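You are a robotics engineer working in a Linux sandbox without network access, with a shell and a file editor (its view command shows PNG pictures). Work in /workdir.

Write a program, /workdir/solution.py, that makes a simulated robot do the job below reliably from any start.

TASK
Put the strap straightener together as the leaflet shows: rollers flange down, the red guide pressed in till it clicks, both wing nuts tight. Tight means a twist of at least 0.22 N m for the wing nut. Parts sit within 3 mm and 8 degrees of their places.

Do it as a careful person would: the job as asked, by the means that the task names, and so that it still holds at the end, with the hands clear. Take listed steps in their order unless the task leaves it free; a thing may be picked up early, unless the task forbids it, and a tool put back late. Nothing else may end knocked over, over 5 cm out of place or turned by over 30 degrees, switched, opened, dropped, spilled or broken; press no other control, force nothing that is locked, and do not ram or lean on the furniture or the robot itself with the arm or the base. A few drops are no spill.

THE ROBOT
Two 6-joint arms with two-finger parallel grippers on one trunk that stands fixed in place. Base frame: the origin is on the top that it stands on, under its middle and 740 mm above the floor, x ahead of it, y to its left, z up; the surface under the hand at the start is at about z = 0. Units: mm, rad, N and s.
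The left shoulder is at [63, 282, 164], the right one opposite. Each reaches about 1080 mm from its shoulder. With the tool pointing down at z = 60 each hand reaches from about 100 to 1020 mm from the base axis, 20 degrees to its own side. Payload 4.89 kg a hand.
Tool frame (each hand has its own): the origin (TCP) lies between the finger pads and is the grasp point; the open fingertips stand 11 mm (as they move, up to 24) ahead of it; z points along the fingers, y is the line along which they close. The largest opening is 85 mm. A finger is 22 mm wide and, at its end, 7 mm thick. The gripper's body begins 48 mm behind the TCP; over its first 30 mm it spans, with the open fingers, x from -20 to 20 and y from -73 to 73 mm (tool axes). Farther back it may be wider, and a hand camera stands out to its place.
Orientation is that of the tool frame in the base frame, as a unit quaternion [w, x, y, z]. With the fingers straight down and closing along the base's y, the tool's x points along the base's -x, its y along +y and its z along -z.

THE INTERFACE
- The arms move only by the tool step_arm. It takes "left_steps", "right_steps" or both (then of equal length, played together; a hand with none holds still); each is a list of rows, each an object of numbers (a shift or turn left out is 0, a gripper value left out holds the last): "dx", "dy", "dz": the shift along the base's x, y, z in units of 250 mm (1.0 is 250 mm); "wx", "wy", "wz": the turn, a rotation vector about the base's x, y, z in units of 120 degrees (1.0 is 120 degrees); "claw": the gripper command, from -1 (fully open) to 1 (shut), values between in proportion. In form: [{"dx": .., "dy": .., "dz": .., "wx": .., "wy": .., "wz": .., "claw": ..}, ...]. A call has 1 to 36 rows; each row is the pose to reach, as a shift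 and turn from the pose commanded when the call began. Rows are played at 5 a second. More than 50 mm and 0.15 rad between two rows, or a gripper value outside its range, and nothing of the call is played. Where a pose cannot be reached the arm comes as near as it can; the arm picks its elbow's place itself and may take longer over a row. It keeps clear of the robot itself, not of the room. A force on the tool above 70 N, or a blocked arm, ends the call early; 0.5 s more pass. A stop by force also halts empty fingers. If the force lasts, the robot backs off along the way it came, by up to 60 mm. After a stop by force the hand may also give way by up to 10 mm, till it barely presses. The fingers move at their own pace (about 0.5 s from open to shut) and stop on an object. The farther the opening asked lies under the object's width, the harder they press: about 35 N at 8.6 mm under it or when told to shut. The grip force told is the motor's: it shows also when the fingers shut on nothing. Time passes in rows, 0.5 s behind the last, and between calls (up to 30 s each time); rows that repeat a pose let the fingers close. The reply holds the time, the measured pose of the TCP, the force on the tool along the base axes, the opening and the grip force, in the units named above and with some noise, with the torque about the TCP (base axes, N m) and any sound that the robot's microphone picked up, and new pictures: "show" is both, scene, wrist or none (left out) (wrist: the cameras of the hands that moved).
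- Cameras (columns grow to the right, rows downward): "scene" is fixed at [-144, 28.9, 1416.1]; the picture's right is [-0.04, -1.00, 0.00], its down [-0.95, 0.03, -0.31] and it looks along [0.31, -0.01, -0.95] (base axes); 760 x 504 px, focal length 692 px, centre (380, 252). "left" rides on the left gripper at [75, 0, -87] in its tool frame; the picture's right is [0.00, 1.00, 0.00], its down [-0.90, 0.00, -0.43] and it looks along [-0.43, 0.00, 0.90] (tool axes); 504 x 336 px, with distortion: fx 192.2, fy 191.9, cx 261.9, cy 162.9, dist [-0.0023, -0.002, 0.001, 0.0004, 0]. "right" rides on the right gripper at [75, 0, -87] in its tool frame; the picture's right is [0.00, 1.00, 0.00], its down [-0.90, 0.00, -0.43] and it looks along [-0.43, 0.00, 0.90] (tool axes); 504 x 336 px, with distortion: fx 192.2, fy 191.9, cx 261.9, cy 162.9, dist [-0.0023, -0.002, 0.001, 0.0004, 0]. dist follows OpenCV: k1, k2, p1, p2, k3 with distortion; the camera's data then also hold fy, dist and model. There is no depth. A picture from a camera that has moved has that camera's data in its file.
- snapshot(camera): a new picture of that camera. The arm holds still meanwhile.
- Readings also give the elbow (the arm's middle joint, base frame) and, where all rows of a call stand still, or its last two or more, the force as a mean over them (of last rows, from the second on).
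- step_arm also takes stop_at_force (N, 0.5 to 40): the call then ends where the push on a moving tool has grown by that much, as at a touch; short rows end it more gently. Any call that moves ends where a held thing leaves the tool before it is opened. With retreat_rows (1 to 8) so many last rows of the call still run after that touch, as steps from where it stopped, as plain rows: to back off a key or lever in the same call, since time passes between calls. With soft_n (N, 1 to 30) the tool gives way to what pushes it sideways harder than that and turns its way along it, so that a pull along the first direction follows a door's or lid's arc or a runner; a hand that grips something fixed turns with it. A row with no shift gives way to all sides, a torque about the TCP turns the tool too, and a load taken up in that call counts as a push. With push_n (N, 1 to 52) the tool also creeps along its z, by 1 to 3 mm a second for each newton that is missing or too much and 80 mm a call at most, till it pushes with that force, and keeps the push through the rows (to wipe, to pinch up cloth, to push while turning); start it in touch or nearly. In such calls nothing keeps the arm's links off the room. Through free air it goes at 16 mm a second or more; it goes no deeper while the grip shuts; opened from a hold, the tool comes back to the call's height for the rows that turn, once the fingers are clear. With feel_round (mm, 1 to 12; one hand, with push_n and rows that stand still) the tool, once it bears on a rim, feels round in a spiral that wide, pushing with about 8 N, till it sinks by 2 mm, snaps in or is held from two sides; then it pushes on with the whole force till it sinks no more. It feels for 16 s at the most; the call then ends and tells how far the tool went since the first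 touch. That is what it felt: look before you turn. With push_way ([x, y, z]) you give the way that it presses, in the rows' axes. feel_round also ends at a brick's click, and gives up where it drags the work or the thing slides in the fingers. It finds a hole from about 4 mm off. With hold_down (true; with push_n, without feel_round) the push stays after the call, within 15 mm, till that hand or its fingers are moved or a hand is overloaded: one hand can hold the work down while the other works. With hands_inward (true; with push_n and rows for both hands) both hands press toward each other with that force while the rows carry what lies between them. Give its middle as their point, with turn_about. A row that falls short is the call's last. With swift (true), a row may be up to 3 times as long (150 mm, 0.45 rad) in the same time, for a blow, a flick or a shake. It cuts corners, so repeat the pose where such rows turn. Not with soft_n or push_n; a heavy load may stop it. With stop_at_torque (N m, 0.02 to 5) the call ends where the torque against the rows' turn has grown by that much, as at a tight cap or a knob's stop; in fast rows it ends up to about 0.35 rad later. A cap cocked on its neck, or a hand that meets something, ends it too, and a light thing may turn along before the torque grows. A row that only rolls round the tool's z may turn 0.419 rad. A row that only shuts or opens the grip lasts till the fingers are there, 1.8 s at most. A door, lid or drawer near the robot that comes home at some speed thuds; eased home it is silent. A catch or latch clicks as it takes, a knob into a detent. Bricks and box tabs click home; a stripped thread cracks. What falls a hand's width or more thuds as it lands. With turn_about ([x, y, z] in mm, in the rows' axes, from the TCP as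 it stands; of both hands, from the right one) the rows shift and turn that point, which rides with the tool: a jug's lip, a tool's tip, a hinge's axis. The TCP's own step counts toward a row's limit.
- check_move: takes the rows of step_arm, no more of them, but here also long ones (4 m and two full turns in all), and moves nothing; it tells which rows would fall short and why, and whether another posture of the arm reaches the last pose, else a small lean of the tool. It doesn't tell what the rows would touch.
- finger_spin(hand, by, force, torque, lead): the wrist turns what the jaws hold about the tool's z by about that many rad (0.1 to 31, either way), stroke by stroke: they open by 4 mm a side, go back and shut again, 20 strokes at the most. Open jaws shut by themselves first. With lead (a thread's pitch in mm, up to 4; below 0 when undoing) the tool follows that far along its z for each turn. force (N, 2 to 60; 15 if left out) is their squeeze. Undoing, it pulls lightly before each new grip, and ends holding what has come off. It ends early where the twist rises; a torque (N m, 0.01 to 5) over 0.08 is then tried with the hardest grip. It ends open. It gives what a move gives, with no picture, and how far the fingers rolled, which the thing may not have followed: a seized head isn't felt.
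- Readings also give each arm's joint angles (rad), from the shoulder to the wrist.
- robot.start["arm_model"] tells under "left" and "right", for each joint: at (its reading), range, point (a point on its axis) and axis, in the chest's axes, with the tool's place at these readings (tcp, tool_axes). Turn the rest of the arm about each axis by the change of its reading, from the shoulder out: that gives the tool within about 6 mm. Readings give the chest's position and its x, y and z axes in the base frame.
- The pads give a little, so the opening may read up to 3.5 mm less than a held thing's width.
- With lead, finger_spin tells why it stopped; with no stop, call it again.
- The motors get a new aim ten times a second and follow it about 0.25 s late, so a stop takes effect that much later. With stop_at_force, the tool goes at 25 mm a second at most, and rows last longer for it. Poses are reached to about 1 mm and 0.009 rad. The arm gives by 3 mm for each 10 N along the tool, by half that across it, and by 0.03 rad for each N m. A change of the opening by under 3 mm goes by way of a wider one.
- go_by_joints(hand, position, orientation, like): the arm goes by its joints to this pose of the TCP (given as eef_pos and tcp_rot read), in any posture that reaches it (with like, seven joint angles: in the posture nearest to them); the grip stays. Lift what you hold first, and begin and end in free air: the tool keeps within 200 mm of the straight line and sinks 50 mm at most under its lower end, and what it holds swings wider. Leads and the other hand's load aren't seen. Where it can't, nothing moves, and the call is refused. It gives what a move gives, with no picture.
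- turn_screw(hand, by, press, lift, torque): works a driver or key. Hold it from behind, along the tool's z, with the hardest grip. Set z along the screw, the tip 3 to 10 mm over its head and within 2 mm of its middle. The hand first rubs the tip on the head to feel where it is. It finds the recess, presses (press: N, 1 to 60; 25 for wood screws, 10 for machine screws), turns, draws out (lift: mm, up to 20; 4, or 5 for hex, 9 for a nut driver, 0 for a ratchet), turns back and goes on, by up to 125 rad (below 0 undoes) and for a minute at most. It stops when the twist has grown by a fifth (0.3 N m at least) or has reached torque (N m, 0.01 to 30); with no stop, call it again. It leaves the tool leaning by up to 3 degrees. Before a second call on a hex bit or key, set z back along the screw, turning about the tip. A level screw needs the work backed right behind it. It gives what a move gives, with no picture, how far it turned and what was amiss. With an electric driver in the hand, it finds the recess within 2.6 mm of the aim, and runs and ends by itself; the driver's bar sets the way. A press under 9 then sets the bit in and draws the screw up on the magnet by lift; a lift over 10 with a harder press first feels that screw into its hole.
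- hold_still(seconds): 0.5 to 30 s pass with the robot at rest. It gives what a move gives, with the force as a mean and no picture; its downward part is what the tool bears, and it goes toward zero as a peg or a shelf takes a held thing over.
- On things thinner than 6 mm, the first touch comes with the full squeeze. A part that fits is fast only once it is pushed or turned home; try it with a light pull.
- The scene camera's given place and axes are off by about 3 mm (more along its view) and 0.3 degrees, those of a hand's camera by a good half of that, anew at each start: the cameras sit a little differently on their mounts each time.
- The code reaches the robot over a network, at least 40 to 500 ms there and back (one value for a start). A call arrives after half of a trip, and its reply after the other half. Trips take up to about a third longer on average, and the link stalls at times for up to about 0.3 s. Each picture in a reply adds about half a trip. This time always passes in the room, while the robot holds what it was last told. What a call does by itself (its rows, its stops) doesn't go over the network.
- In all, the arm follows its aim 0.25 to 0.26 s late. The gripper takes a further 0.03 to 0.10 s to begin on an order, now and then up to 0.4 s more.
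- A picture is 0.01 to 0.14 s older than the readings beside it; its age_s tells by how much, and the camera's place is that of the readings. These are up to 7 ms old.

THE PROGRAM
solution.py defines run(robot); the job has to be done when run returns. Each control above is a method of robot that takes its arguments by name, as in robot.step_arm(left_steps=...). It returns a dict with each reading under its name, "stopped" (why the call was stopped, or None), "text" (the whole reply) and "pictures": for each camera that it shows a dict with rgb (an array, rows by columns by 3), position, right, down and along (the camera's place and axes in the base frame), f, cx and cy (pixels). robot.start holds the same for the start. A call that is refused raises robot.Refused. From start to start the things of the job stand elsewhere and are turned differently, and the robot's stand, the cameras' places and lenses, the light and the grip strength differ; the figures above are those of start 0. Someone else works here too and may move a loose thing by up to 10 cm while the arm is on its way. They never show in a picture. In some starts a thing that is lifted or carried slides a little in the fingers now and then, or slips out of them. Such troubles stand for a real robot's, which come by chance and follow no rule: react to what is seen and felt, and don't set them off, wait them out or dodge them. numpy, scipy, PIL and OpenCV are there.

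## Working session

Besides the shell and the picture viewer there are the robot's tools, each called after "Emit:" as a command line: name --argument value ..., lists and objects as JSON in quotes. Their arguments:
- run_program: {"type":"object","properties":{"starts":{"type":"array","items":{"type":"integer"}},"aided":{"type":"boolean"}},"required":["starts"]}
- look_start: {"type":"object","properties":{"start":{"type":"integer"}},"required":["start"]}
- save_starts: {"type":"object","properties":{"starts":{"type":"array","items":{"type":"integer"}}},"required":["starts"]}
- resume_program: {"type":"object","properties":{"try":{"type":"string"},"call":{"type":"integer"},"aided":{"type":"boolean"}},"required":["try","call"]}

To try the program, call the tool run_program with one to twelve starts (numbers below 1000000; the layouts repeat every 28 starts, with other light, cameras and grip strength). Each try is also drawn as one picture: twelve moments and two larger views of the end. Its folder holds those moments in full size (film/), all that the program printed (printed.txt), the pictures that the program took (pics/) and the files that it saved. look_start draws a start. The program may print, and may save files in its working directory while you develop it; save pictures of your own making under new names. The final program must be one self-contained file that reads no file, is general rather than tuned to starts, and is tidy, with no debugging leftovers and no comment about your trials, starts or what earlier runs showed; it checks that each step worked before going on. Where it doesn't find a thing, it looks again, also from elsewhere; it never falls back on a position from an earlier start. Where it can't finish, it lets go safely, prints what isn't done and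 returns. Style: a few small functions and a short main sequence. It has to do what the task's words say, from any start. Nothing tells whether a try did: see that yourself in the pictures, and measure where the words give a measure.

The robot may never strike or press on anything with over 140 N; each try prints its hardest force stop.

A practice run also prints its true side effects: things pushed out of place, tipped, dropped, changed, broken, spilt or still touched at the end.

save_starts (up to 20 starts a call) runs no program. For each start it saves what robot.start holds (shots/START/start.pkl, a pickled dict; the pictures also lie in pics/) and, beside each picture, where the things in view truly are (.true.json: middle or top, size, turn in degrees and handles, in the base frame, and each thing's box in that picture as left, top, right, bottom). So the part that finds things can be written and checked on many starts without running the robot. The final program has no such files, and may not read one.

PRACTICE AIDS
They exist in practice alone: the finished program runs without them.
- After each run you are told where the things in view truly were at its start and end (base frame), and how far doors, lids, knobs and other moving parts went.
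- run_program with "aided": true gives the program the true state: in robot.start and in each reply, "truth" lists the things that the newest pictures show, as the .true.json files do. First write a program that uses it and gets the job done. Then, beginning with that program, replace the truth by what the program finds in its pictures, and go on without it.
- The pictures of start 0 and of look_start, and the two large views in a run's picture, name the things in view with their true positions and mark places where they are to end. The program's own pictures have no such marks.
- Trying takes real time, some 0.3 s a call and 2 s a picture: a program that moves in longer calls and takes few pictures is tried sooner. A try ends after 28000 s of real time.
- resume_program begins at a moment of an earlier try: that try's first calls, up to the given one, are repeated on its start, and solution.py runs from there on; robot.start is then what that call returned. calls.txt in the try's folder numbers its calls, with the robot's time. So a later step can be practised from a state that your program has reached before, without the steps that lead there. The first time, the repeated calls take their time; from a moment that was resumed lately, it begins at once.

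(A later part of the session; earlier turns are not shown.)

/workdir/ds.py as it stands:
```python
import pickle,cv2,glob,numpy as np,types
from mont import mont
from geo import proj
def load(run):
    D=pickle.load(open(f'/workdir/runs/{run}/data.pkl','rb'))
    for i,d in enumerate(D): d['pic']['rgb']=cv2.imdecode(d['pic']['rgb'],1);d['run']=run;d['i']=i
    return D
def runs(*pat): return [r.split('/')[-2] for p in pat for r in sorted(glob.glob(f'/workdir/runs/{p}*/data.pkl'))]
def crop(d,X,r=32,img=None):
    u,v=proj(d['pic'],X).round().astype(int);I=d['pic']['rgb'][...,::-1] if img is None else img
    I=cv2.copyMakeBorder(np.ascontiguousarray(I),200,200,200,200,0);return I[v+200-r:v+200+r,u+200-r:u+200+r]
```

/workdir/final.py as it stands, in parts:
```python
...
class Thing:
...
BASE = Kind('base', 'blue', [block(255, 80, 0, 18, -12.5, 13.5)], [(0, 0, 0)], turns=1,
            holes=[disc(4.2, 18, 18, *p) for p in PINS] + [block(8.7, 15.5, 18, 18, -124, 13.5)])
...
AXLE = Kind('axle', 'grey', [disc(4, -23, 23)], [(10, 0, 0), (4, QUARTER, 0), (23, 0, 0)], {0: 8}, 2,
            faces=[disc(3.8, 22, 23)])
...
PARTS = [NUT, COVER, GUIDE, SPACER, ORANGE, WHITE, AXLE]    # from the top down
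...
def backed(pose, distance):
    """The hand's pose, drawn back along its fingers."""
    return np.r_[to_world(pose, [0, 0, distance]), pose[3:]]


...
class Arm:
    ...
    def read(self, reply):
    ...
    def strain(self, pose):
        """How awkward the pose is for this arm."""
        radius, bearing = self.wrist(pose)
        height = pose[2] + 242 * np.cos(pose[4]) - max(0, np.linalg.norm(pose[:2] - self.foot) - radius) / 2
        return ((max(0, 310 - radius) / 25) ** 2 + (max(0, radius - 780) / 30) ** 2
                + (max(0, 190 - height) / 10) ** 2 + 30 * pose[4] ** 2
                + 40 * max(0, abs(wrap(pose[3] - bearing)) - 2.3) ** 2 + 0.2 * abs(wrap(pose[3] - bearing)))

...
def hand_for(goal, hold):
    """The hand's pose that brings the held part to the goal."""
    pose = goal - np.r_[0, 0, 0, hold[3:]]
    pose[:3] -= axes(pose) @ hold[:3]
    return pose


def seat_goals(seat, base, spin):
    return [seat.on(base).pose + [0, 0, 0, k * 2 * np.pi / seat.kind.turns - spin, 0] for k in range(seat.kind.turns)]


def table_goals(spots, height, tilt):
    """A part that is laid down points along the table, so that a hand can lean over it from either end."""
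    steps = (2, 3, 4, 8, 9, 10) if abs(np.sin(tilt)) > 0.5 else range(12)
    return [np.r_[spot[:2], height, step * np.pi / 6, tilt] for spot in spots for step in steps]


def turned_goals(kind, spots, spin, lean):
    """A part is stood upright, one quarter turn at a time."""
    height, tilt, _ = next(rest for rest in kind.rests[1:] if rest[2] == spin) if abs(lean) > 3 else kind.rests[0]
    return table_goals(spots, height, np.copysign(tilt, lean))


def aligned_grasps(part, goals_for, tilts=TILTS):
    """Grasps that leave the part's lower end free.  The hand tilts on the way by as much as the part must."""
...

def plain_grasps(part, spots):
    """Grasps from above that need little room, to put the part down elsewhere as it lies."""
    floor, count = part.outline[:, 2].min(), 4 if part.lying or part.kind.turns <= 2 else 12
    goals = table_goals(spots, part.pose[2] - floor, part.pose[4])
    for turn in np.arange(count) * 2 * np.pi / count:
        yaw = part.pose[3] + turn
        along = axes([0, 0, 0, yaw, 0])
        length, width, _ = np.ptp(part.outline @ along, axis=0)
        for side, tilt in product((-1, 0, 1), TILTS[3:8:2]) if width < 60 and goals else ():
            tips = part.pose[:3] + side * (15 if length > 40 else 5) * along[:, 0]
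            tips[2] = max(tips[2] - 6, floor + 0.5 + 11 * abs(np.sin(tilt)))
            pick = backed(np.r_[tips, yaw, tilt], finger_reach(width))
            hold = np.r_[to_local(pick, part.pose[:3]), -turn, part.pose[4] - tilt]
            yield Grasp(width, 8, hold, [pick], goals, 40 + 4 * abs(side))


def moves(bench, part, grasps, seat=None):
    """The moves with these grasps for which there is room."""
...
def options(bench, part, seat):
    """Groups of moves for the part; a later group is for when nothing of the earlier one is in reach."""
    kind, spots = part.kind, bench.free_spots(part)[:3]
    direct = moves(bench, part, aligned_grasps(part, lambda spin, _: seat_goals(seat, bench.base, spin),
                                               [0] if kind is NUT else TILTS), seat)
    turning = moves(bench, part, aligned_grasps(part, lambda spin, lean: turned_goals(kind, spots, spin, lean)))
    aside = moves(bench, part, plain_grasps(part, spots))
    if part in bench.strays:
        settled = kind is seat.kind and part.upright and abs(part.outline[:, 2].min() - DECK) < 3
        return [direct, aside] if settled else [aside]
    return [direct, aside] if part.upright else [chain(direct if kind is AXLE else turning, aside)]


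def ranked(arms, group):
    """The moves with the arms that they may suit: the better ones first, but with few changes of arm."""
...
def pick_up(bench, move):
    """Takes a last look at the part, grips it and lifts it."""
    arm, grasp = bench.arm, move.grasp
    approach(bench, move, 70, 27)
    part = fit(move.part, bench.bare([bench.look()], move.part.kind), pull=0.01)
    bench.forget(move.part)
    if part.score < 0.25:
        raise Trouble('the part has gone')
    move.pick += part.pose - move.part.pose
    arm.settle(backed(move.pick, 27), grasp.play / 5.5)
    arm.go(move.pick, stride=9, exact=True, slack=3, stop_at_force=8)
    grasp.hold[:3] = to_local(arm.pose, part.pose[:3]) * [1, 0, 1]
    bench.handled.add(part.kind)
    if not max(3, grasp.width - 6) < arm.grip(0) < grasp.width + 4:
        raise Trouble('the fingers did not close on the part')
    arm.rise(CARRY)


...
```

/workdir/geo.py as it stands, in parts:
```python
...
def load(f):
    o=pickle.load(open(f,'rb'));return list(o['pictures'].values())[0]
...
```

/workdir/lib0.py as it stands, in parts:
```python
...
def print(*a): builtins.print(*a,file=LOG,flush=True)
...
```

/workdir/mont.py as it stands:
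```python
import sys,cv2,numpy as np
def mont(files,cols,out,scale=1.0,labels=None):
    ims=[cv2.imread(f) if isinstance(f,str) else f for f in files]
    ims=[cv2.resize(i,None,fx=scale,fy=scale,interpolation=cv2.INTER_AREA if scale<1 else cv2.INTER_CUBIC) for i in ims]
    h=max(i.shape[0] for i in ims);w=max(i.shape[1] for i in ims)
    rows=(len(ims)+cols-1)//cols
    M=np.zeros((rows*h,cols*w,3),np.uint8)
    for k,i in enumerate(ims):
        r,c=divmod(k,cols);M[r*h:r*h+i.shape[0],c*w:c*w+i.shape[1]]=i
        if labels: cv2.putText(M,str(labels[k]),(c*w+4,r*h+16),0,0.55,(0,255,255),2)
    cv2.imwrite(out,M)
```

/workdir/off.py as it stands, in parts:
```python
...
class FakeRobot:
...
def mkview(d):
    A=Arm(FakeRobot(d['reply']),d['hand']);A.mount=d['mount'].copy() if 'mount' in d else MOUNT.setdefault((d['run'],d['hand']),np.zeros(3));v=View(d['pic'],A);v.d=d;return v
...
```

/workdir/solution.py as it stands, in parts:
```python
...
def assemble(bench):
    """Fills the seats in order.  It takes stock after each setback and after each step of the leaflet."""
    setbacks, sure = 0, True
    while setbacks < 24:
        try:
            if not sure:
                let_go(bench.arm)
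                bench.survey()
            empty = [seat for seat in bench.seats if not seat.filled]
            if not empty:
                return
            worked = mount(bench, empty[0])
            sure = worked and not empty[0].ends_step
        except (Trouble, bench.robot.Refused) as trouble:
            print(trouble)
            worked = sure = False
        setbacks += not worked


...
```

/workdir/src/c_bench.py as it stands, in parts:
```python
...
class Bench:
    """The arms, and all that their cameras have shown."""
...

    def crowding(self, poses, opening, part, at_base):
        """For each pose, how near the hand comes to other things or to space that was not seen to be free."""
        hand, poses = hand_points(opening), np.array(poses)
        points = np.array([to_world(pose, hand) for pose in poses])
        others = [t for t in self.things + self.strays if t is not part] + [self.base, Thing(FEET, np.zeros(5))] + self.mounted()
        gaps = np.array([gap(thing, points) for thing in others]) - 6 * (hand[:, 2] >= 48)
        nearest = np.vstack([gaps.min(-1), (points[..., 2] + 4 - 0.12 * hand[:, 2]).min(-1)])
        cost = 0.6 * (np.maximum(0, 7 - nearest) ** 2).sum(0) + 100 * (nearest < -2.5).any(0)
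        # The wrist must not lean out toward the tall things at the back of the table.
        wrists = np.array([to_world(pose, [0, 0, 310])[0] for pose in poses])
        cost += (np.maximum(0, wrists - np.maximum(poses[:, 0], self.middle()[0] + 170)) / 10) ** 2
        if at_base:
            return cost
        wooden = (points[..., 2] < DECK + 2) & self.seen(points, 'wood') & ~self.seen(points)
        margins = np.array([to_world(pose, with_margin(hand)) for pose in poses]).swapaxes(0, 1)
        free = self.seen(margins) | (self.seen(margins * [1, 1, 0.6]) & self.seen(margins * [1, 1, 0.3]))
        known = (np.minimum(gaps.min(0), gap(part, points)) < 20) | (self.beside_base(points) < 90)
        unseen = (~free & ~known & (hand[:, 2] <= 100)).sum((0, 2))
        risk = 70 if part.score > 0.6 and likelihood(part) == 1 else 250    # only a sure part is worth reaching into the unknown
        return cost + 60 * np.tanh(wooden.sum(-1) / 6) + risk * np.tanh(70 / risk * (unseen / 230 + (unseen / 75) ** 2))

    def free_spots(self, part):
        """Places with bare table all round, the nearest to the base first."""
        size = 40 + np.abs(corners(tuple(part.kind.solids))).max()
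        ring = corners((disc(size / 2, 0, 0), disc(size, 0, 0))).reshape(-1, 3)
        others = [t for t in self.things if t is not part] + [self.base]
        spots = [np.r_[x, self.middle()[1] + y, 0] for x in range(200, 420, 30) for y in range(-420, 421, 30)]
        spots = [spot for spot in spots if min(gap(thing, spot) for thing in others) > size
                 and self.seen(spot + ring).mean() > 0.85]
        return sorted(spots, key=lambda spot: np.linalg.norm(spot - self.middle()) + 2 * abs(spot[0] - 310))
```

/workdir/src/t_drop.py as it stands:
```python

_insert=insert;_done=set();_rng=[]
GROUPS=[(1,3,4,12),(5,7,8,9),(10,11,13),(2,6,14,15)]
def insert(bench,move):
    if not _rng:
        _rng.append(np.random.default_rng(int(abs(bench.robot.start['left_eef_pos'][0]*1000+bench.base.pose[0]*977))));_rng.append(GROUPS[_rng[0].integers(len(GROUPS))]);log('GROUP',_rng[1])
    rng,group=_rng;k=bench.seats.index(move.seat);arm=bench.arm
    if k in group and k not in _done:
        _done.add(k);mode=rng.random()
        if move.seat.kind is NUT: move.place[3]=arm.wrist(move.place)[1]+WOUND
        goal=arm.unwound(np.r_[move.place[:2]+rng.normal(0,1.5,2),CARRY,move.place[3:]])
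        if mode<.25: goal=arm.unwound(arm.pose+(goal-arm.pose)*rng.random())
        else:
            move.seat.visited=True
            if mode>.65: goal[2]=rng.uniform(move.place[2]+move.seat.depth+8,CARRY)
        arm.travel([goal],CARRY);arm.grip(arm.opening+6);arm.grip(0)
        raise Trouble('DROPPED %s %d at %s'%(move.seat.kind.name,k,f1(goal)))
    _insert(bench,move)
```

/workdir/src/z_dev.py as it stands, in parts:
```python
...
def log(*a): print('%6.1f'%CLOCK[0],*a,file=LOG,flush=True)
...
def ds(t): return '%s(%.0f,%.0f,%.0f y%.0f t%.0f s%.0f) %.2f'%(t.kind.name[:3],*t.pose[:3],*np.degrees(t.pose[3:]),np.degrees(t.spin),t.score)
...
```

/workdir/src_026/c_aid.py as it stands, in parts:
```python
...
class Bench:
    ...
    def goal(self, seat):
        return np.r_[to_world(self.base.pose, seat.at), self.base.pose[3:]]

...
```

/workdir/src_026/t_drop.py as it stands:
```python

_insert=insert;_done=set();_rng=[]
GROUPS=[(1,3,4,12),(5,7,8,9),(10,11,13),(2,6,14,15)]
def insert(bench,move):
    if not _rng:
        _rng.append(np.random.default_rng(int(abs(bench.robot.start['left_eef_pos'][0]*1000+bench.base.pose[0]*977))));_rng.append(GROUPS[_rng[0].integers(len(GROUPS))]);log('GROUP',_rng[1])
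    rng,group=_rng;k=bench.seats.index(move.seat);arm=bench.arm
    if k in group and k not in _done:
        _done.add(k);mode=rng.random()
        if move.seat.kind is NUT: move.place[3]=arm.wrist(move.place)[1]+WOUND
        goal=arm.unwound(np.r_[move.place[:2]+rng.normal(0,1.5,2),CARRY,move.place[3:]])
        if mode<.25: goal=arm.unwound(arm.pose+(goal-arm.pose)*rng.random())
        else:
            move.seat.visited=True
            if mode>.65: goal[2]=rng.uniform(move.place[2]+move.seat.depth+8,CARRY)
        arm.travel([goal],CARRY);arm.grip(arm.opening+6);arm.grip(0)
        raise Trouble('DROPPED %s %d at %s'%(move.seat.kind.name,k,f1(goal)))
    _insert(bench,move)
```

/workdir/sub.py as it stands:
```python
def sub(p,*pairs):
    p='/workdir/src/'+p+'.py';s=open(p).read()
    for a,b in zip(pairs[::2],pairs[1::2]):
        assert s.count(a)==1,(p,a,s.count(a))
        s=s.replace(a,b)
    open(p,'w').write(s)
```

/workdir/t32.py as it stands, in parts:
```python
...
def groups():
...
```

```bash
cd /workdir && grep -E "TROUBLE|PLAN|SURVEY|ONBASE" runs/027_start17/log.txt | cut -c1-200 | head -60
```

```text
  56.5 PLAN axl(64,169,28 y-60 t0 s0) 0.66 left seat [63.5, 169.2, 54.3, -194.7, 0.0] [242.0, 28.3, 56.3, 194.7, 0.0] w 8 cost 5 checks 14
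  73.1 PLAN axl(63,170,28 y-162 t0 s0) 0.78 left seat [62.7, 169.8, 54.3, -192.2, 0.0] [242.0, 28.3, 56.3, 194.7, 0.0] w 8 cost 5 checks 3
 104.1 PLAN axl(48,144,28 y139 t0 s0) 0.77 left seat [48.0, 143.8, 54.3, -176.2, 0.0] [268.8, -0.0, 56.3, 194.7, 0.0] w 8 cost 9 checks 4
 109.6 PLAN axl(49,144,28 y139 t0 s0) 0.78 left seat [48.6, 143.7, 54.3, -176.2, 0.0] [268.8, -0.0, 56.3, 194.7, 0.0] w 8 cost 9 checks 3
 161.7 PLAN axl(77,195,28 y-52 t0 s0) 0.78 right seat [72.7, 197.3, 53.8, 157.8, -11.2] [236.9, -26.0, 55.8, 149.8, -11.2] w 8 cost 8 checks 7
 186.6 PLAN axl(77,195,28 y-52 t0 s0) 0.84 right seat [72.6, 197.2, 53.8, 157.8, -11.2] [237.2, -26.5, 55.8, 149.8, -11.2] w 8 cost 8 checks 7
 203.7 TROUBLE assemble/insert DROPPED axle 2 at [234.9, -25.1, 125.0, 149.8, -11.2]
 223.2 ONBASE axl(261,-36,21 y159 t90 s0) 0.82 [ 6.5 19.6 20.6] None
 223.2 SURVEY 1100000000000000 axl(261,-36,21 y159 t90 s0) 0.82 cpu 25
 223.2 PLAN axl(261,-36,21 y159 t90 s0) 0.82 right RELAY [260.9, -35.6, 38.8, 69.4, 0.0] [230.0, 193.4, 22.2, 390.0, 0.0] w 46.00000000000006 cost 64 checks 9
 276.6 ONBASE axl(229,-87,76 y-178 t0 s0) 0.05 [ 58.2 -12.2  76. ] None
 276.6 SURVEY 1100000000000000 cpu 39
 276.6 PLAN axl(91,220,28 y43 t0 s0) 0.77 right seat [91.0, 220.1, 54.3, 163.4, 0.0] [241.4, -29.0, 56.3, 164.7, 0.0] w 8 cost 1 checks 9
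 294.5 PLAN axl(91,220,28 y76 t0 s0) 0.76 right seat [90.6, 220.4, 54.3, 165.8, 0.0] [241.4, -29.0, 56.3, 164.7, 0.0] w 8 cost 1 checks 3
 321.6 PLAN axl(105,246,28 y-173 t0 s0) 0.76 right seat [105.3, 246.4, 54.3, 127.0, 0.0] [267.8, -57.2, 56.3, 119.8, 0.0] w 8 cost 0 checks 4
 328.1 PLAN axl(104,245,28 y157 t0 s0) 0.78 right seat [104.0, 245.0, 54.3, 112.3, 0.0] [267.8, -57.2, 56.3, 104.8, 0.0] w 8 cost 1 checks 3
 355.3 PLAN axl(231,191,4 y118 t90 s0) 0.63 right RELAY [230.8, 190.9, 24.8, 118.0, 0.0] [260.0, 253.0, 24.8, 120.0, 0.0] w 7.901506724761134 cost 40 checks 4
 363.4 PLAN axl(230,193,4 y119 t90 s0) 0.57 right RELAY [229.8, 192.9, 24.8, 118.7, 0.0] [260.0, 253.0, 24.8, 120.0, 0.0] w 7.901506724761134 cost 40 checks 3
 403.3 ONBASE axl(219,-116,44 y-9 t0 s0) 0.05 [ 86.9 -21.9  43.7] None
 403.3 SURVEY 1111000000000000 cpu 55
 403.3 PLAN axl(257,254,4 y119 t90 s0) 0.55 right RELAY [257.2, 254.2, 22.3, 29.4, 0.0] [230.0, 193.1, 22.2, 390.0, 0.0] w 46.00000000000004 cost 40 checks 9
 420.1 PLAN axl(260,251,4 y120 t90 s0) 0.62 right RELAY [259.8, 250.7, 22.3, 29.6, 0.0] [230.0, 193.1, 22.2, 390.0, 0.0] w 46.00000000000006 cost 40 checks 3
 462.8 ONBASE axl(235,-115,41 y176 t0 s0) 0.05 [85.4 -6.1 40.9] None
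 462.8 SURVEY 1111000000000000 cpu 75
 462.8 PLAN axl(230,192,4 y-60 t90 s0) 0.53 right RELAY [229.6, 192.4, 24.8, 120.1, 0.0] [260.0, 253.2, 24.8, 480.0, 0.0] w 7.901506724761134 cost 40 checks 9
 484.2 PLAN axl(230,194,4 y-60 t90 s0) 0.58 right RELAY [230.3, 193.9, 24.8, 120.1, 0.0] [260.0, 253.2, 24.8, 480.0, 0.0] w 7.901506724761077 cost 40 checks 3
 525.3 ONBASE axl(246,-117,41 y-178 t0 s0) 0.05 [87.8  4.8 41. ] None
 525.3 SURVEY 1111000000000000 cpu 89
 556.4 PLAN axl(260,253,4 y120 t90 s0) 0.56 right RELAY [259.6, 253.0, 22.3, 30.4, 0.0] [230.0, 193.3, 22.2, 390.0, 0.0] w 46.000000000000064 cost 40 checks 15
 573.5 PLAN axl(261,253,4 y120 t90 s0) 0.57 right RELAY [260.5, 252.9, 22.3, 30.1, 0.0] [230.0, 193.3, 22.2, 390.0, 0.0] w 46.00000000000003 cost 40 checks 3
 618.3 ONBASE axl(222,-113,41 y-18 t0 s0) 0.08 [ 84.3 -19.6  40.9] None
 618.3 SURVEY 1111000000000000 cpu 119
 618.3 PLAN axl(230,195,4 y119 t90 s0) 0.54 right RELAY [230.2, 195.1, 24.8, 119.2, 0.0] [260.0, 253.3, 24.8, 120.0, 0.0] w 7.901506724761134 cost 40 checks 9
 641.2 PLAN axl(231,195,4 y119 t90 s0) 0.61 right RELAY [230.8, 195.2, 24.8, 119.2, 0.0] [260.0, 253.3, 24.8, 120.0, 0.0] w 7.901506724761134 cost 40 checks 3
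 682.1 ONBASE axl(245,-117,41 y-179 t0 s0) 0.05 [88.2  4.5 40.7] None
 682.1 SURVEY 1111000000000000 cpu 134
 713.9 PLAN axl(259,253,4 y122 t90 s0) 0.55 right RELAY [258.9, 253.2, 22.3, 31.7, 0.0] [230.0, 193.4, 22.2, 390.0, 0.0] w 46.00000000000006 cost 40 checks 15
 730.0 PLAN axl(259,253,4 y122 t90 s0) 0.61 right RELAY [258.8, 253.2, 22.3, 31.6, 0.0] [230.0, 193.4, 22.2, 390.0, 0.0] w 46.00000000000003 cost 40 checks 3
 773.5 ONBASE axl(220,-113,41 y-12 t0 s0) 0.10 [ 84.3 -20.9  41.2] None
 773.5 SURVEY 1111000000000000 cpu 162
 773.5 PLAN axl(230,193,4 y120 t90 s0) 0.53 right RELAY [230.0, 192.8, 24.8, 120.2, 0.0] [260.0, 253.4, 24.8, 120.0, 0.0] w 7.901506724761134 cost 40 checks 9
 794.3 PLAN axl(231,196,4 y119 t90 s0) 0.59 right RELAY [230.7, 195.5, 24.8, 119.3, 0.0] [260.0, 253.4, 24.8, 120.0, 0.0] w 7.901506724761077 cost 40 checks 3
 835.8 ONBASE axl(213,-114,39 y-16 t0 s0) 0.09 [ 84.9 -28.2  39.4] None
 835.8 SURVEY 1111000000000000 cpu 176
 866.2 PLAN axl(260,253,4 y121 t90 s0) 0.55 right RELAY [260.4, 252.8, 22.3, 30.9, 0.0] [230.0, 193.4, 22.2, 390.0, 0.0] w 46.000000000000064 cost 40 checks 15
 883.5 PLAN axl(261,252,4 y121 t90 s0) 0.61 right RELAY [260.6, 252.2, 22.3, 31.5, 0.0] [230.0, 193.4, 22.2, 390.0, 0.0] w 46.00000000000003 cost 40 checks 3
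 927.0 ONBASE axl(223,-114,41 y-177 t0 s0) 0.09 [ 85.2 -18.2  40.6] None
 927.0 SURVEY 1111000000000000 cpu 207
 927.0 PLAN axl(229,191,4 y119 t90 s0) 0.53 right RELAY [228.8, 191.4, 24.8, 119.2, 0.0] [260.0, 253.4, 24.8, 120.0, 0.0] w 7.901506724761134 cost 40 checks 9
 950.1 PLAN axl(229,192,4 y119 t90 s0) 0.62 right RELAY [228.9, 192.3, 24.8, 119.3, 0.0] [260.0, 253.4, 24.8, 120.0, 0.0] w 7.901506724761077 cost 40 checks 3
 991.4 ONBASE axl(241,-85,30 y-90 t0 s0) -0.00 [56.1  0.1 30. ] 4
 991.4 SURVEY 1111000000000000 cpu 222
1022.3 PLAN axl(260,250,4 y121 t90 s0) 0.56 right RELAY [259.8, 249.9, 22.3, 31.4, 0.0] [230.0, 193.4, 22.2, 390.0, 0.0] w 46.000000000000036 cost 40 checks 15
1043.3 PLAN axl(259,251,4 y122 t90 s0) 0.59 right RELAY [259.2, 251.4, 22.3, 31.7, 0.0] [230.0, 193.4, 22.2, 390.0, 0.0] w 46.000000000000036 cost 40 checks 3
1088.8 ONBASE axl(235,-114,41 y178 t0 s0) 0.06 [85.4 -6.4 40.8] None
1088.8 SURVEY 1111000000000000 cpu 253
1088.8 PLAN axl(230,193,4 y120 t90 s0) 0.53 right RELAY [230.1, 192.6, 24.8, 120.3, 0.0] [260.0, 253.4, 24.8, 120.0, 0.0] w 7.901506724761134 cost 40 checks 9
1109.0 PLAN axl(230,194,4 y120 t90 s0) 0.61 right RELAY [230.4, 193.7, 24.8, 120.4, 0.0] [260.0, 253.4, 24.8, 120.0, 0.0] w 7.901506724761077 cost 40 checks 3
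1151.0 ONBASE axl(238,-116,42 y-178 t0 s0) 0.06 [86.7 -3.2 42.2] None
1151.0 SURVEY 1111000000000000 cpu 271
```

```bash
cd /workdir && cat > rb.py <<'E'
# rebuild a bench offline at a moment of a run
from off import *
import re,sys,pickle
KN={k.name[:3]:k for k in PARTS}
def parse(s):
    out=[]
    for m in re.finditer(r'(\w\w\w)\((-?\d+),(-?\d+),(-?\d+) y(-?\d+) t(-?\d+) s(-?\d+)\) (-?[\d.]+)',s):
        k=KN[m[1]];x,y,z,yaw,t,sp,sc=map(float,m.groups()[1:])
        h,t,sp=min(k.rests,key=lambda r:abs(np.degrees(r[1])-t)+abs(np.degrees(r[2])-sp)+.01*min(abs(z-r[0]-f) for f in (0,18)))
        fl=min((0,18,39,46,53),key=lambda f:abs(z-h-f))
        out.append(Thing(k,np.r_[x,y,fl+h if abs(z-h-fl)<1 else z,np.radians(yaw),t],sp,fl,sc))
    return out
def rebuild(run,t):
    D=[d for d in ds.load(run) if d['clock']<=t+.05];L=[l for l in open(f'runs/{run}/log.txt') if float(l.split()[0])<=t+.05]
    b=Bench(FakeRobot(D[-1]['reply']));b.base=Thing(BASE,D[-1]['base'].copy())
    for s,f in zip(b.seats,D[-1]['filled']): s.filled=f
    b.overviews=[mkview(d) for d in D if re.search('find_base/looks|sweep|comb|survey',d['tag'])];del b.overviews[12:-16]
    b.things=parse([l for l in L if 'THINGS' in l][-1])
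    for a in b.arms: a.parked=a.name!=D[-1]['hand']
    b.arm=[a for a in b.arms if not a.parked][0]
    return b,D,L
def f1(a): return np.round(np.r_[a[:3],np.degrees(a[3:])]).astype(int).tolist()
if __name__=='__main__':
    b,D,L=rebuild(sys.argv[1],float(sys.argv[2]))
    p=parse([l for l in L if 'PLAN' in l][-1])[0];b.things=[t for t in b.things if np.linalg.norm(t.pose[:2]-p.pose[:2])>10]+[p]
    seat=[s for s in b.seats if not s.filled][0]
    print([ (t.kind.name[:3],f1(t.pose)) for t in b.things]);spots=b.free_spots(p)[:3];print(spots)
    gs=aligned_grasps(p,(lambda spin,_:seat_goals(seat,b.base,spin)) if p.upright or p.kind is AXLE else lambda spin,lean:turned_goals(p.kind,spots,spin,lean))
    for g in gs:
        c=b.crowding(g.picks,g.width+g.play,p,False);pl=[hand_for(x,g.hold) for x in g.goals];c2=b.crowding(pl,g.width+5,p,p.upright or p.kind is AXLE)
        st=lambda q:min(a.strain(q) for a in b.arms)
        i=np.argmin(c+[st(q) for q in g.picks]);j=np.argmin(c2+[st(q) for q in pl])
        print('pick',f1(g.picks[i]),'%.0f+%.0f'%(c[i],st(g.picks[i])),'place',f1(pl[j]),'%.0f+%.0f'%(c2[j],st(pl[j])))
E
python3 rb.py 027_start17 355.3; python3 rb.py 027_start10 496.5;  grep -E "TROUBLE|PLAN" runs/027_start14/log.txt | cut -c1-170 | sed -n 10,40p
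```

```text
[('ora', [279, -275, 10, -91, 0]), ('ora', [168, -181, 10, -112, 0]), ('spa', [267, -188, 11, 87, 0]), ('whi', [326, 185, 10, 43, 0]), ('whi', [346, 287, 10, 36, 0]), ('gui', [340, -227, 16, 165, 0]), ('cov', [387, -51, 17, -98, 0]), ('win', [126, 41, 10, 168, 0]), ('spa', [96, -76, 11, -148, 0]), ('axl', [91, 220, 28, 43, 0]), ('axl', [105, 246, 28, -25, 0]), ('win', [231, -341, 10, 270, 0]), ('whi', [256, 341, 10, -81, 0]), ('axl', [516, 382, 4, -85, 90]), ('win', [719, 397, 26, 224, 90]), ('spa', [388, -570, 8, 192, 90]), ('spa', [235, -424, 26, -93, 90]), ('spa', [284, -422, 26, -91, 90]), ('axl', [573, 551, 23, 0, 0]), ('axl', [231, 191, 4, 118, 90])]
[array([ 320.        , -346.92509582,    0.        ]), array([260.        , 253.07490418,   0.        ]), array([230.        , 193.07490418,   0.        ])]
pick [221, 210, 27, 298, 34] 18+11 place [235, -107, 52, 255, -56] 0+29
pick [242, 170, 25, 118, 45] 352+28 place [236, -106, 54, 255, -45] 0+19
pick [243, 169, 23, 118, 56] 706+50 place [236, -104, 55, 255, -34] 0+11
pick [243, 169, 23, 298, -56] 25+39 place [232, -69, 55, -60, 34] 0+10
pick [242, 170, 25, 298, -45] 5+19 place [220, -91, 54, 15, 45] 0+19
pick [241, 172, 27, 298, -34] 0+10 place [219, -91, 52, 15, 56] 0+29
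[('ora', [357, -263, 10, 115, 0]), ('cov', [366, -18, 17, 275, 0]), ('gui', [297, -347, 16, -72, 0]), ('spa', [93, -77, 11, 150, 0]), ('win', [143, -120, 10, 249, 0]), ('win', [375, -145, 10, -88, 0]), ('axl', [511, -277, 4, 270, 90]), ('spa', [155, -182, 11, -138, 0]), ('axl', [-46, 81, 23, -67, 0]), ('axl', [519, 383, 4, -83, 90]), ('axl', [468, 415, 23, -71, 0]), ('spa', [234, -423, 26, -98, 90]), ('spa', [286, -424, 26, -89, 90]), ('whi', [261, -235, 17, 239, 96])]
[array([350.        , 152.97720627,   0.        ]), array([ 260.        , -237.02279373,    0.        ]), array([260.        , 182.97720627,   0.        ])]
pick [271, -218, 29, 239, 45] 166+25 place [267, 171, 29, 300, -51] 0+24
pick [272, -217, 26, 239, 56] 679+45 place [265, 174, 31, 300, -39] 0+14
pick [272, -217, 26, 419, -56] 157+38 place [249, 183, 31, 0, 39] 0+15
pick [271, -218, 29, 419, -45] 7+19 place [248, 176, 29, 30, 51] 174+24
 259.4 PLAN axl(91,248,28 y177 t0 s0) 0.73 right seat [90.8, 248.1, 54.3, 147.0, 0.0] [246.0, -41.7, 56.3, 134.5, 0.0] w 8 cost 3 checks 3
 310.9 PLAN whi(132,-26,10 y30 t0 s0) 0.75 right seat [131.6, -26.2, 31.5, -59.7, 0.0] [248.8, 69.9, 49.5, -15.6, 0.0] w 32 cost 1 checks 9
 321.1 PLAN whi(131,-26,10 y-61 t0 s0) 0.78 right seat [131.5, -26.3, 31.5, 149.4, 0.0] [248.8, 69.9, 49.5, 104.4, 0.0] w 32 cost 1 checks 3
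 345.5 TROUBLE assemble/insert DROPPED white roller 5 at [247.8, 70.6, 107.8, 104.4, 0.0]
 366.2 PLAN whi(254,222,10 y-82 t0 s0) 0.71 right seat [253.8, 222.3, 31.5, -7.4, 0.0] [248.5, 70.1, 49.5, -0.7, 0.0] w 32 cost 0 checks 9
 379.9 PLAN whi(254,222,10 y-11 t0 s0) 0.77 right seat [254.2, 222.1, 31.5, 18.9, 0.0] [248.5, 70.1, 49.5, -0.7, 0.0] w 32 cost 0 checks 3
 413.7 PLAN ora(391,-77,10 y-17 t0 s0) 0.79 right seat [386.4, -78.0, 31.0, 12.8, 11.2] [273.8, 46.0, 49.0, -60.7, 11.2] w 32 cost 1 checks 4
 419.1 PLAN ora(391,-78,10 y12 t0 s0) 0.82 right seat [387.0, -76.3, 31.0, -18.5, 11.2] [273.8, 46.0, 49.0, -60.7, 11.2] w 32 cost 1 checks 3
 454.3 PLAN whi(161,65,10 y-89 t180 s0) 0.75 right RELAY [160.2, 81.7, 29.4, 91.4, -45.0] [328.6, 281.8, 35.1, 120.0, 39.3] w 32 cost 3 checks 4
 471.4 PLAN whi(160,65,10 y114 t180 s0) 0.78 right RELAY [161.8, 81.2, 29.4, 83.7, -45.0] [328.6, 281.8, 35.1, 120.0, 39.3] w 32 cost 3 checks 5
 520.0 PLAN whi(389,236,10 y-75 t0 s0) 0.72 right seat [388.5, 236.4, 31.5, 14.7, 0.0] [247.8, 14.3, 49.5, 74.3, 0.0] w 32 cost 3 checks 14
 531.0 PLAN whi(389,235,10 y12 t0 s0) 0.79 right seat [389.0, 234.8, 31.5, -17.9, 0.0] [247.8, 14.3, 49.5, 74.3, 0.0] w 32 cost 3 checks 3
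 554.0 TROUBLE assemble/insert DROPPED white roller 7 at [248.1, 13.5, 125.0, 74.3, 0.0]
 574.3 PLAN whi(248,-12,31 y40 t180 s0) 0.77 right RELAY [248.0, -12.0, 48.1, -50.5, 0.0] [260.0, 236.6, 27.6, 330.0, 0.0] w 35.16170492518691 cost 46 checks 9
 627.0 PLAN whi(260,235,10 y-82 t180 s0) 0.71 right RELAY [244.0, 237.0, 29.4, 173.1, -45.0] [298.6, 341.8, 35.1, 120.0, 39.3] w 32 cost 0 checks 9
 652.2 PLAN whi(261,235,10 y-82 t180 s0) 0.73 right RELAY [244.4, 237.4, 29.4, 173.1, -45.0] [298.6, 341.8, 35.1, 120.0, 39.3] w 32 cost 0 checks 5
 704.0 PLAN whi(320,292,17 y-63 t96 s0) 0.62 right RELAY [319.6, 291.9, 34.7, 26.7, 0.0] [320.0, 236.7, 34.8, 390.0, 0.0] w 24.227912865724647 cost 40 checks 14
 722.4 PLAN whi(320,293,17 y-60 t96 s0) 0.77 right RELAY [319.5, 292.7, 34.7, 29.8, 0.0] [320.0, 236.7, 34.8, 390.0, 0.0] w 24.227912865724676 cost 40 checks 3
 763.0 PLAN whi(321,236,17 y-60 t96 s0) 0.66 right RELAY [320.5, 236.0, 33.8, 120.0, 0.0] [290.0, 236.6, 33.9, 480.0, 0.0] w 35.16170492518694 cost 40 checks 9
 776.6 PLAN whi(321,237,17 y-59 t96 s0) 0.65 right RELAY [321.0, 236.7, 33.8, 120.9, 0.0] [290.0, 236.6, 33.9, 480.0, 0.0] w 35.16170492518694 cost 40 checks 3
 815.1 PLAN whi(288,235,17 y298 t96 s0) 0.65 right RELAY [287.8, 235.4, 34.7, 28.0, 0.0] [320.0, 236.6, 34.8, 390.0, 0.0] w 24.227912865724647 cost 40 checks 9
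 835.6 PLAN whi(288,236,17 y299 t96 s0) 0.75 right RELAY [287.7, 236.2, 34.7, 28.7, 0.0] [320.0, 236.6, 34.8, 390.0, 0.0] w 24.22791286572464 cost 40 checks 3
 875.8 PLAN whi(320,237,17 y300 t96 s0) 0.69 right RELAY [320.3, 236.9, 33.8, 119.6, 0.0] [290.0, 236.5, 33.9, 480.0, 0.0] w 35.16170492518694 cost 40 checks 9
 893.8 PLAN whi(321,237,17 y301 t96 s0) 0.63 right RELAY [320.6, 237.2, 33.8, 120.7, 0.0] [290.0, 236.5, 33.9, 480.0, 0.0] w 35.161704925186996 cost 40 checks 3
 933.4 PLAN whi(288,237,17 y298 t96 s0) 0.65 right RELAY [288.3, 236.7, 34.7, 28.2, 0.0] [320.0, 236.5, 34.8, 390.0, 0.0] w 24.22791286572466 cost 40 checks 9
 950.1 PLAN whi(289,237,17 y298 t96 s0) 0.76 right RELAY [288.8, 237.2, 34.7, 27.9, 0.0] [320.0, 236.5, 34.8, 390.0, 0.0] w 24.22791286572464 cost 40 checks 3
 990.0 PLAN whi(319,235,17 y-60 t96 s0) 0.67 right RELAY [318.6, 235.2, 33.8, 120.4, 0.0] [290.0, 236.5, 33.9, 480.0, 0.0] w 35.161704925186996 cost 40 checks 9
1004.6 PLAN whi(319,236,17 y301 t96 s0) 0.64 right RELAY [319.2, 235.5, 33.8, 121.0, 0.0] [290.0, 236.5, 33.9, 480.0, 0.0] w 35.16170492518688 cost 40 checks 3
1044.8 PLAN whi(289,236,17 y298 t96 s0) 0.66 right RELAY [289.1, 235.7, 34.7, 28.0, 0.0] [320.0, 236.5, 34.8, 390.0, 0.0] w 24.227912865724655 cost 40 checks 9
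1064.3 PLAN whi(289,236,17 y298 t96 s0) 0.73 right RELAY [289.1, 236.2, 34.7, 28.5, 0.0] [320.0, 236.5, 34.8, 390.0, 0.0] w 24.227912865724683 cost 40 checks 3
1106.2 PLAN whi(320,237,17 y301 t96 s0) 0.68 right RELAY [320.0, 236.6, 33.8, 120.5, 0.0] [290.0, 236.6, 33.9, 480.0, 0.0] w 35.16170492518694 cost 40 checks 9
```

```bash
cd /workdir && python3 - <<'E'
from sub import sub
sub('d_job','''def table_goals(spots, height, tilt):
    """A part that is laid down points along the table, so that a hand can lean over it from either end."""
    steps = (2, 3, 4, 8, 9, 10) if abs(np.sin(tilt)) > 0.5 else range(12)
    return [np.r_[spot[:2], height, step * np.pi / 6, tilt] for spot in spots for step in steps]


def turned_goals(kind, spots, spin, lean):
    """A part is stood upright, one quarter turn at a time."""
    height, tilt, _ = next(rest for rest in kind.rests[1:] if rest[2] == spin) if abs(lean) > 3 else kind.rests[0]
    return table_goals(spots, height, np.copysign(tilt, lean))
''','''def table_goals(bench, part, height, tilt):
    """Poses on the bare table.  A part that is laid down needs room for a hand to lean over its upper end."""
    goals = [np.r_[spot[:2], height, step * np.pi / 6, tilt] for spot in bench.free_spots(part) for step in range(12)]
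    if abs(np.sin(tilt)) < 0.5 or not goals:
        return goals[:36]
    costs = np.zeros(len(goals))
    for turn, lean in ((0, np.pi / 4), (np.pi, -np.pi / 4)):
        hands = [backed(np.r_[goal[:2], 16, goal[3] + turn, lean * np.sign(tilt)], 24) for goal in goals]
        costs += bench.crowding(hands, 46, part) + [min(arm.strain(hand) for arm in bench.arms) for hand in hands]
    return [goals[index] for index in np.argsort(costs)[:12]]


def turned_goals(bench, part, spin, lean):
    """A part is stood upright, one quarter turn at a time."""
    rests = part.kind.rests
    height, tilt, _ = next(rest for rest in rests[1:] if rest[2] == spin) if abs(lean) > 3 else rests[0]
    return table_goals(bench, part, height, np.copysign(tilt, lean))
''',
'def plain_grasps(part, spots):','def plain_grasps(bench, part):',
'goals = table_goals(spots, part.pose[2] - floor, part.pose[4])','goals = table_goals(bench, part, part.pose[2] - floor, part.pose[4])',
'[pick], goals, 40 + 4 * abs(side))','[pick], goals, 100 + 4 * abs(side))',
'kind, spots = part.kind, bench.free_spots(part)[:3]','kind = part.kind',
'turned_goals(kind, spots, spin, lean)))\n    aside = moves(bench, part, plain_grasps(part, spots))','turned_goals(bench, part, spin, lean)))\n    aside = moves(bench, part, plain_grasps(bench, part))',
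'< grasp.width + 4:','< grasp.width + 5.5:')
sub('c_bench','def crowding(self, poses, opening, part, at_base):','def crowding(self, poses, opening, part, at_base=False):',
'2 * abs(spot[0] - 310))','2 * abs(spot[0] - 310))[:12]')
s=open('rb.py').read().replace('turned_goals(p.kind,spots,spin,lean)','turned_goals(b,p,spin,lean)').replace('spots=b.free_spots(p)[:3];print(spots)','print([f1(s)[:2] for s in b.free_spots(p)])')
s+='''    for g in options(b,p,seat):
        t0=time.time();r=ranked(b.arms,g);print('group',len(r),'%.1fs'%(time.time()-t0))
        for a,m in r[:4]: print('  ',a.name,bool(m.seat),f1(np.array(m.pick)),f1(np.array(m.place)),'w%.0f c%.0f'%(m.grasp.width,m.cost),'%.0f %.0f'%(a.strain(np.array(m.pick)),a.strain(np.array(m.place))))
'''
open('rb.py','w').write(s)
E
for a in "027_start17 355.3" "027_start17 403.3" "027_start17 223.2" "027_start10 496.5" "027_start10 393.3" "027_start14 704" "027_start14 763" "027_start14 627"; do echo "== $a"; python3 rb.py $a | tail -n +2; done
```

```text
== 027_start17 355.3
[[320, -347], [260, 253], [230, 193], [350, -317], [230, 223], [410, 133], [350, -347], [230, 253], [200, 193], [410, 163], [320, 403], [410, 193]]
pick [221, 210, 27, 298, 34] 18+11 place [235, -107, 52, 255, -56] 0+29
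pick [242, 170, 25, 118, 45] 352+28 place [236, -106, 54, 255, -45] 0+19
pick [243, 169, 23, 118, 56] 706+50 place [236, -104, 55, 255, -34] 0+11
pick [243, 169, 23, 298, -56] 25+39 place [232, -69, 55, -60, 34] 0+10
pick [242, 170, 25, 298, -45] 5+19 place [220, -91, 54, 15, 45] 0+19
pick [241, 172, 27, 298, -34] 0+10 place [219, -91, 52, 15, 56] 0+29
group 916 2.9s
   left True [241, 172, 27, 298, -34] [219, -91, 52, 15, 56] w8 c0 10 29
   left True [241, 172, 27, 298, -34] [221, -97, 52, 30, 56] w8 c0 10 29
   left True [242, 170, 25, 298, -45] [220, -91, 54, 15, 45] w8 c5 19 19
   left True [242, 170, 25, 298, -45] [223, -96, 54, 30, 45] w8 c5 19 19
== 027_start17 403.3
[[320, -347], [260, 253], [230, 193], [350, -317], [230, 223], [410, 133], [350, -347], [230, 253], [200, 193], [410, 163], [320, 403], [410, 193]]
pick [267, 235, 27, 119, 34] 0+11 place [235, -107, 52, 255, -56] 0+29
pick [269, 233, 25, 119, 45] 3+23 place [235, -106, 54, 255, -45] 0+19
pick [269, 232, 23, 119, 56] 580+45 place [236, -104, 55, 255, -34] 0+11
pick [269, 232, 23, 299, -56] 2+40 place [232, -69, 55, -60, 34] 0+10
pick [269, 233, 25, 299, -45] 0+19 place [220, -91, 54, 15, 45] 0+19
pick [267, 235, 27, 299, -34] 0+11 place [219, -91, 52, 15, 56] 0+29
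group 1010 3.3s
   left True [269, 233, 25, 299, -45] [220, -91, 54, 15, 45] w8 c0 19 19
   left True [269, 233, 25, 299, -45] [222, -96, 54, 30, 45] w8 c0 19 19
   left True [269, 233, 25, 299, -45] [226, -100, 54, 45, 45] w8 c0 19 19
   left True [269, 233, 25, 299, -45] [230, -104, 54, 60, 45] w8 c0 19 19
== 027_start17 223.2
[[260, 254], [230, 194], [350, -316], [230, 224], [410, 134], [350, -346], [230, 254], [200, 194], [410, 164], [320, 404], [410, 194], [380, -316]]
pick [241, -28, 45, 339, 34] 26+11 place [253, -50, 52, -60, -56] 0+29
pick [283, -45, 43, 159, 45] 82+19 place [257, -45, 54, -45, -45] 0+19
pick [285, -45, 41, 159, 56] 314+32 place [255, -43, 55, -45, -34] 0+10
pick [285, -45, 41, 339, -56] 126+31 place [227, -15, 55, -45, 34] 0+10
pick [283, -45, 43, 339, -45] 65+19 place [252, -48, 54, 120, 45] 0+19
pick [241, -28, 45, 519, -34] 26+11 place [224, -46, 52, 45, 56] 0+29
group 929 2.3s
   left True [281, -44, 45, 339, -34] [224, -46, 52, 45, 56] w8 c28 10 29
   left True [241, -28, 45, 519, -34] [224, -46, 52, 45, 56] w8 c26 11 29
   right True [241, -28, 45, 339, 34] [224, -12, 52, 135, -56] w8 c31 11 29
   right True [281, -44, 45, 339, -34] [229, -8, 52, -60, 56] w8 c40 11 30
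== 027_start10 496.5
[[350, 153], [260, -237], [260, 183], [260, 213], [260, -267], [380, 153], [230, -237], [230, 183], [380, 183], [230, 213], [230, -267], [380, 213]]
pick [271, -218, 29, 239, 45] 166+25 place [267, 171, 29, 300, -51] 0+24
pick [272, -217, 26, 239, 56] 679+45 place [265, 174, 31, 300, -39] 0+14
pick [272, -217, 26, 419, -56] 157+38 place [249, 183, 31, 0, 39] 0+15
pick [271, -218, 29, 419, -45] 7+19 place [248, 176, 29, 30, 51] 174+24
group 864 3.9s
   left False [261, -235, 35, 329, 0] [260, 183, 35, 420, 0] w24 c100 0 0
   left False [261, -235, 35, 329, 0] [260, 183, 35, 90, 0] w24 c100 0 0
   left False [261, -235, 34, 419, 0] [260, 183, 34, 210, 0] w35 c100 0 0
   left False [261, -235, 34, 239, 0] [260, 183, 34, 30, 0] w35 c100 0 0
== 027_start10 393.3
[[320, -237], [290, -237], [350, -207], [350, 153], [290, -267], [350, -237], [260, 183], [380, -177], [350, -267], [380, -207], [380, 153], [350, -297]]
pick [211, -37, 29, 184, 45] 280+19 place [343, -195, 29, 120, -51] 0+24
pick [212, -37, 26, 184, 56] 1080+39 place [290, -226, 31, 90, -39] 0+14
pick [212, -37, 26, 364, -56] 583+38 place [279, -237, 31, 0, 39] 1+14
pick [211, -37, 29, 364, -45] 124+19 place [276, -237, 29, 0, 51] 174+30
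group 718 2.5s
   left False [191, -38, 34, 364, 0] [350, -207, 34, 270, 0] w35 c101 0 0
   left False [191, -38, 34, 364, 0] [380, -177, 34, 270, 0] w35 c101 0 0
   left False [191, -38, 34, 364, 0] [380, -177, 34, 240, 0] w35 c101 0 0
   left False [191, -38, 34, 184, 0] [380, -177, 34, 30, 0] w35 c100 0 0
== 027_start14 704
[[320, 237], [290, 237], [320, 267], [290, 267], [350, 237], [260, 237], [350, 267], [260, 267], [350, 297], [230, 237], [380, 237], [260, -273]]
pick [311, 309, 29, -63, 45] 0+35 place [297, 224, 29, 300, -51] 0+24
pick [310, 311, 26, -63, 56] 499+61 place [295, 227, 31, 300, -39] 0+14
pick [310, 311, 26, 117, -56] 0+61 place [309, 237, 31, 0, 39] 0+14
pick [311, 309, 29, 117, -45] 0+34 place [278, 230, 29, 30, 51] 174+25
group 940 4.0s
   right False [311, 309, 29, -63, 45] [308, 244, 29, 150, -51] w32 c4 35 24
   right False [310, 311, 26, 117, -56] [309, 237, 31, 0, 39] w32 c0 61 14
   right False [310, 311, 26, 117, -56] [309, 267, 31, 0, 39] w32 c0 61 14
   right False [311, 309, 29, -63, 45] [313, 249, 29, 120, -51] w32 c0 35 29
== 027_start14 763
[[320, 237], [290, 237], [320, 267], [290, 267], [350, 237], [260, 237], [350, 267], [260, 267], [350, 297], [230, 237], [380, 237], [260, -273]]
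pick [311, 253, 29, -60, 45] 19+23 place [297, 224, 29, 300, -51] 0+24
pick [311, 254, 26, -60, 56] 563+46 place [295, 227, 31, 300, -39] 0+14
pick [311, 254, 26, 120, -56] 0+45 place [309, 237, 31, 0, 39] 0+14
pick [311, 253, 29, 120, -45] 0+22 place [278, 230, 29, 30, 51] 174+25
group 927 4.2s
   right False [311, 254, 26, 120, -56] [309, 237, 31, 0, 39] w32 c0 45 14
   right False [311, 254, 26, 120, -56] [309, 267, 31, 0, 39] w32 c0 45 14
   right False [311, 254, 26, 120, -56] [311, 242, 31, 330, 39] w32 c0 45 15
   right False [311, 254, 26, 120, -56] [311, 272, 31, 330, 39] w32 c0 45 15
== 027_start14 627
[[260, 237], [290, 357], [230, 237], [380, 237], [320, 387], [260, -273], [290, 387], [230, 267], [320, 417], [260, 357], [290, 417], [230, 297]]
pick [268, 225, 31, 128, 34] 0+11 place [320, 405, 32, 90, -51] 0+24
pick [250, 222, 29, 53, 45] 0+19 place [320, 404, 35, 90, -39] 0+15
pick [245, 223, 27, 38, 56] 452+37 place [267, 249, 38, 60, -28] 0+8
pick [272, 220, 27, -52, -56] 0+37 place [267, 249, 38, 240, 28] 0+10
pick [270, 222, 29, -52, -45] 0+19 place [269, 251, 35, 240, 39] 0+16
pick [272, 230, 31, -22, -34] 0+10 place [320, 405, 32, 270, 51] 36+28
group 9036 19.1s
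   left False [254, 220, 29, 248, -45] [269, 251, 35, 240, 39] w32 c0 19 16
   left False [250, 222, 29, 233, -45] [269, 251, 35, 240, 39] w32 c0 19 16
   left False [258, 219, 29, 263, -45] [269, 251, 35, 240, 39] w32 c0 19 16
   left False [262, 219, 29, -82, -45] [269, 251, 35, 240, 39] w32 c0 19 16
```

```bash
cd /workdir && sed -i 's/^GROUPS=.*/GROUPS=[(1,4,12,14),(5,8,14),(10,11,13),(14,15),(13,15),(9,10,15),(3,7,12)]/' src/t_drop.py && ./mk z_dev t_drop && sed -i 's/while setbacks < 24/while setbacks < 13/' solution.py; nproc
```

```text
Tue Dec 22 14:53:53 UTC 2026
2
```

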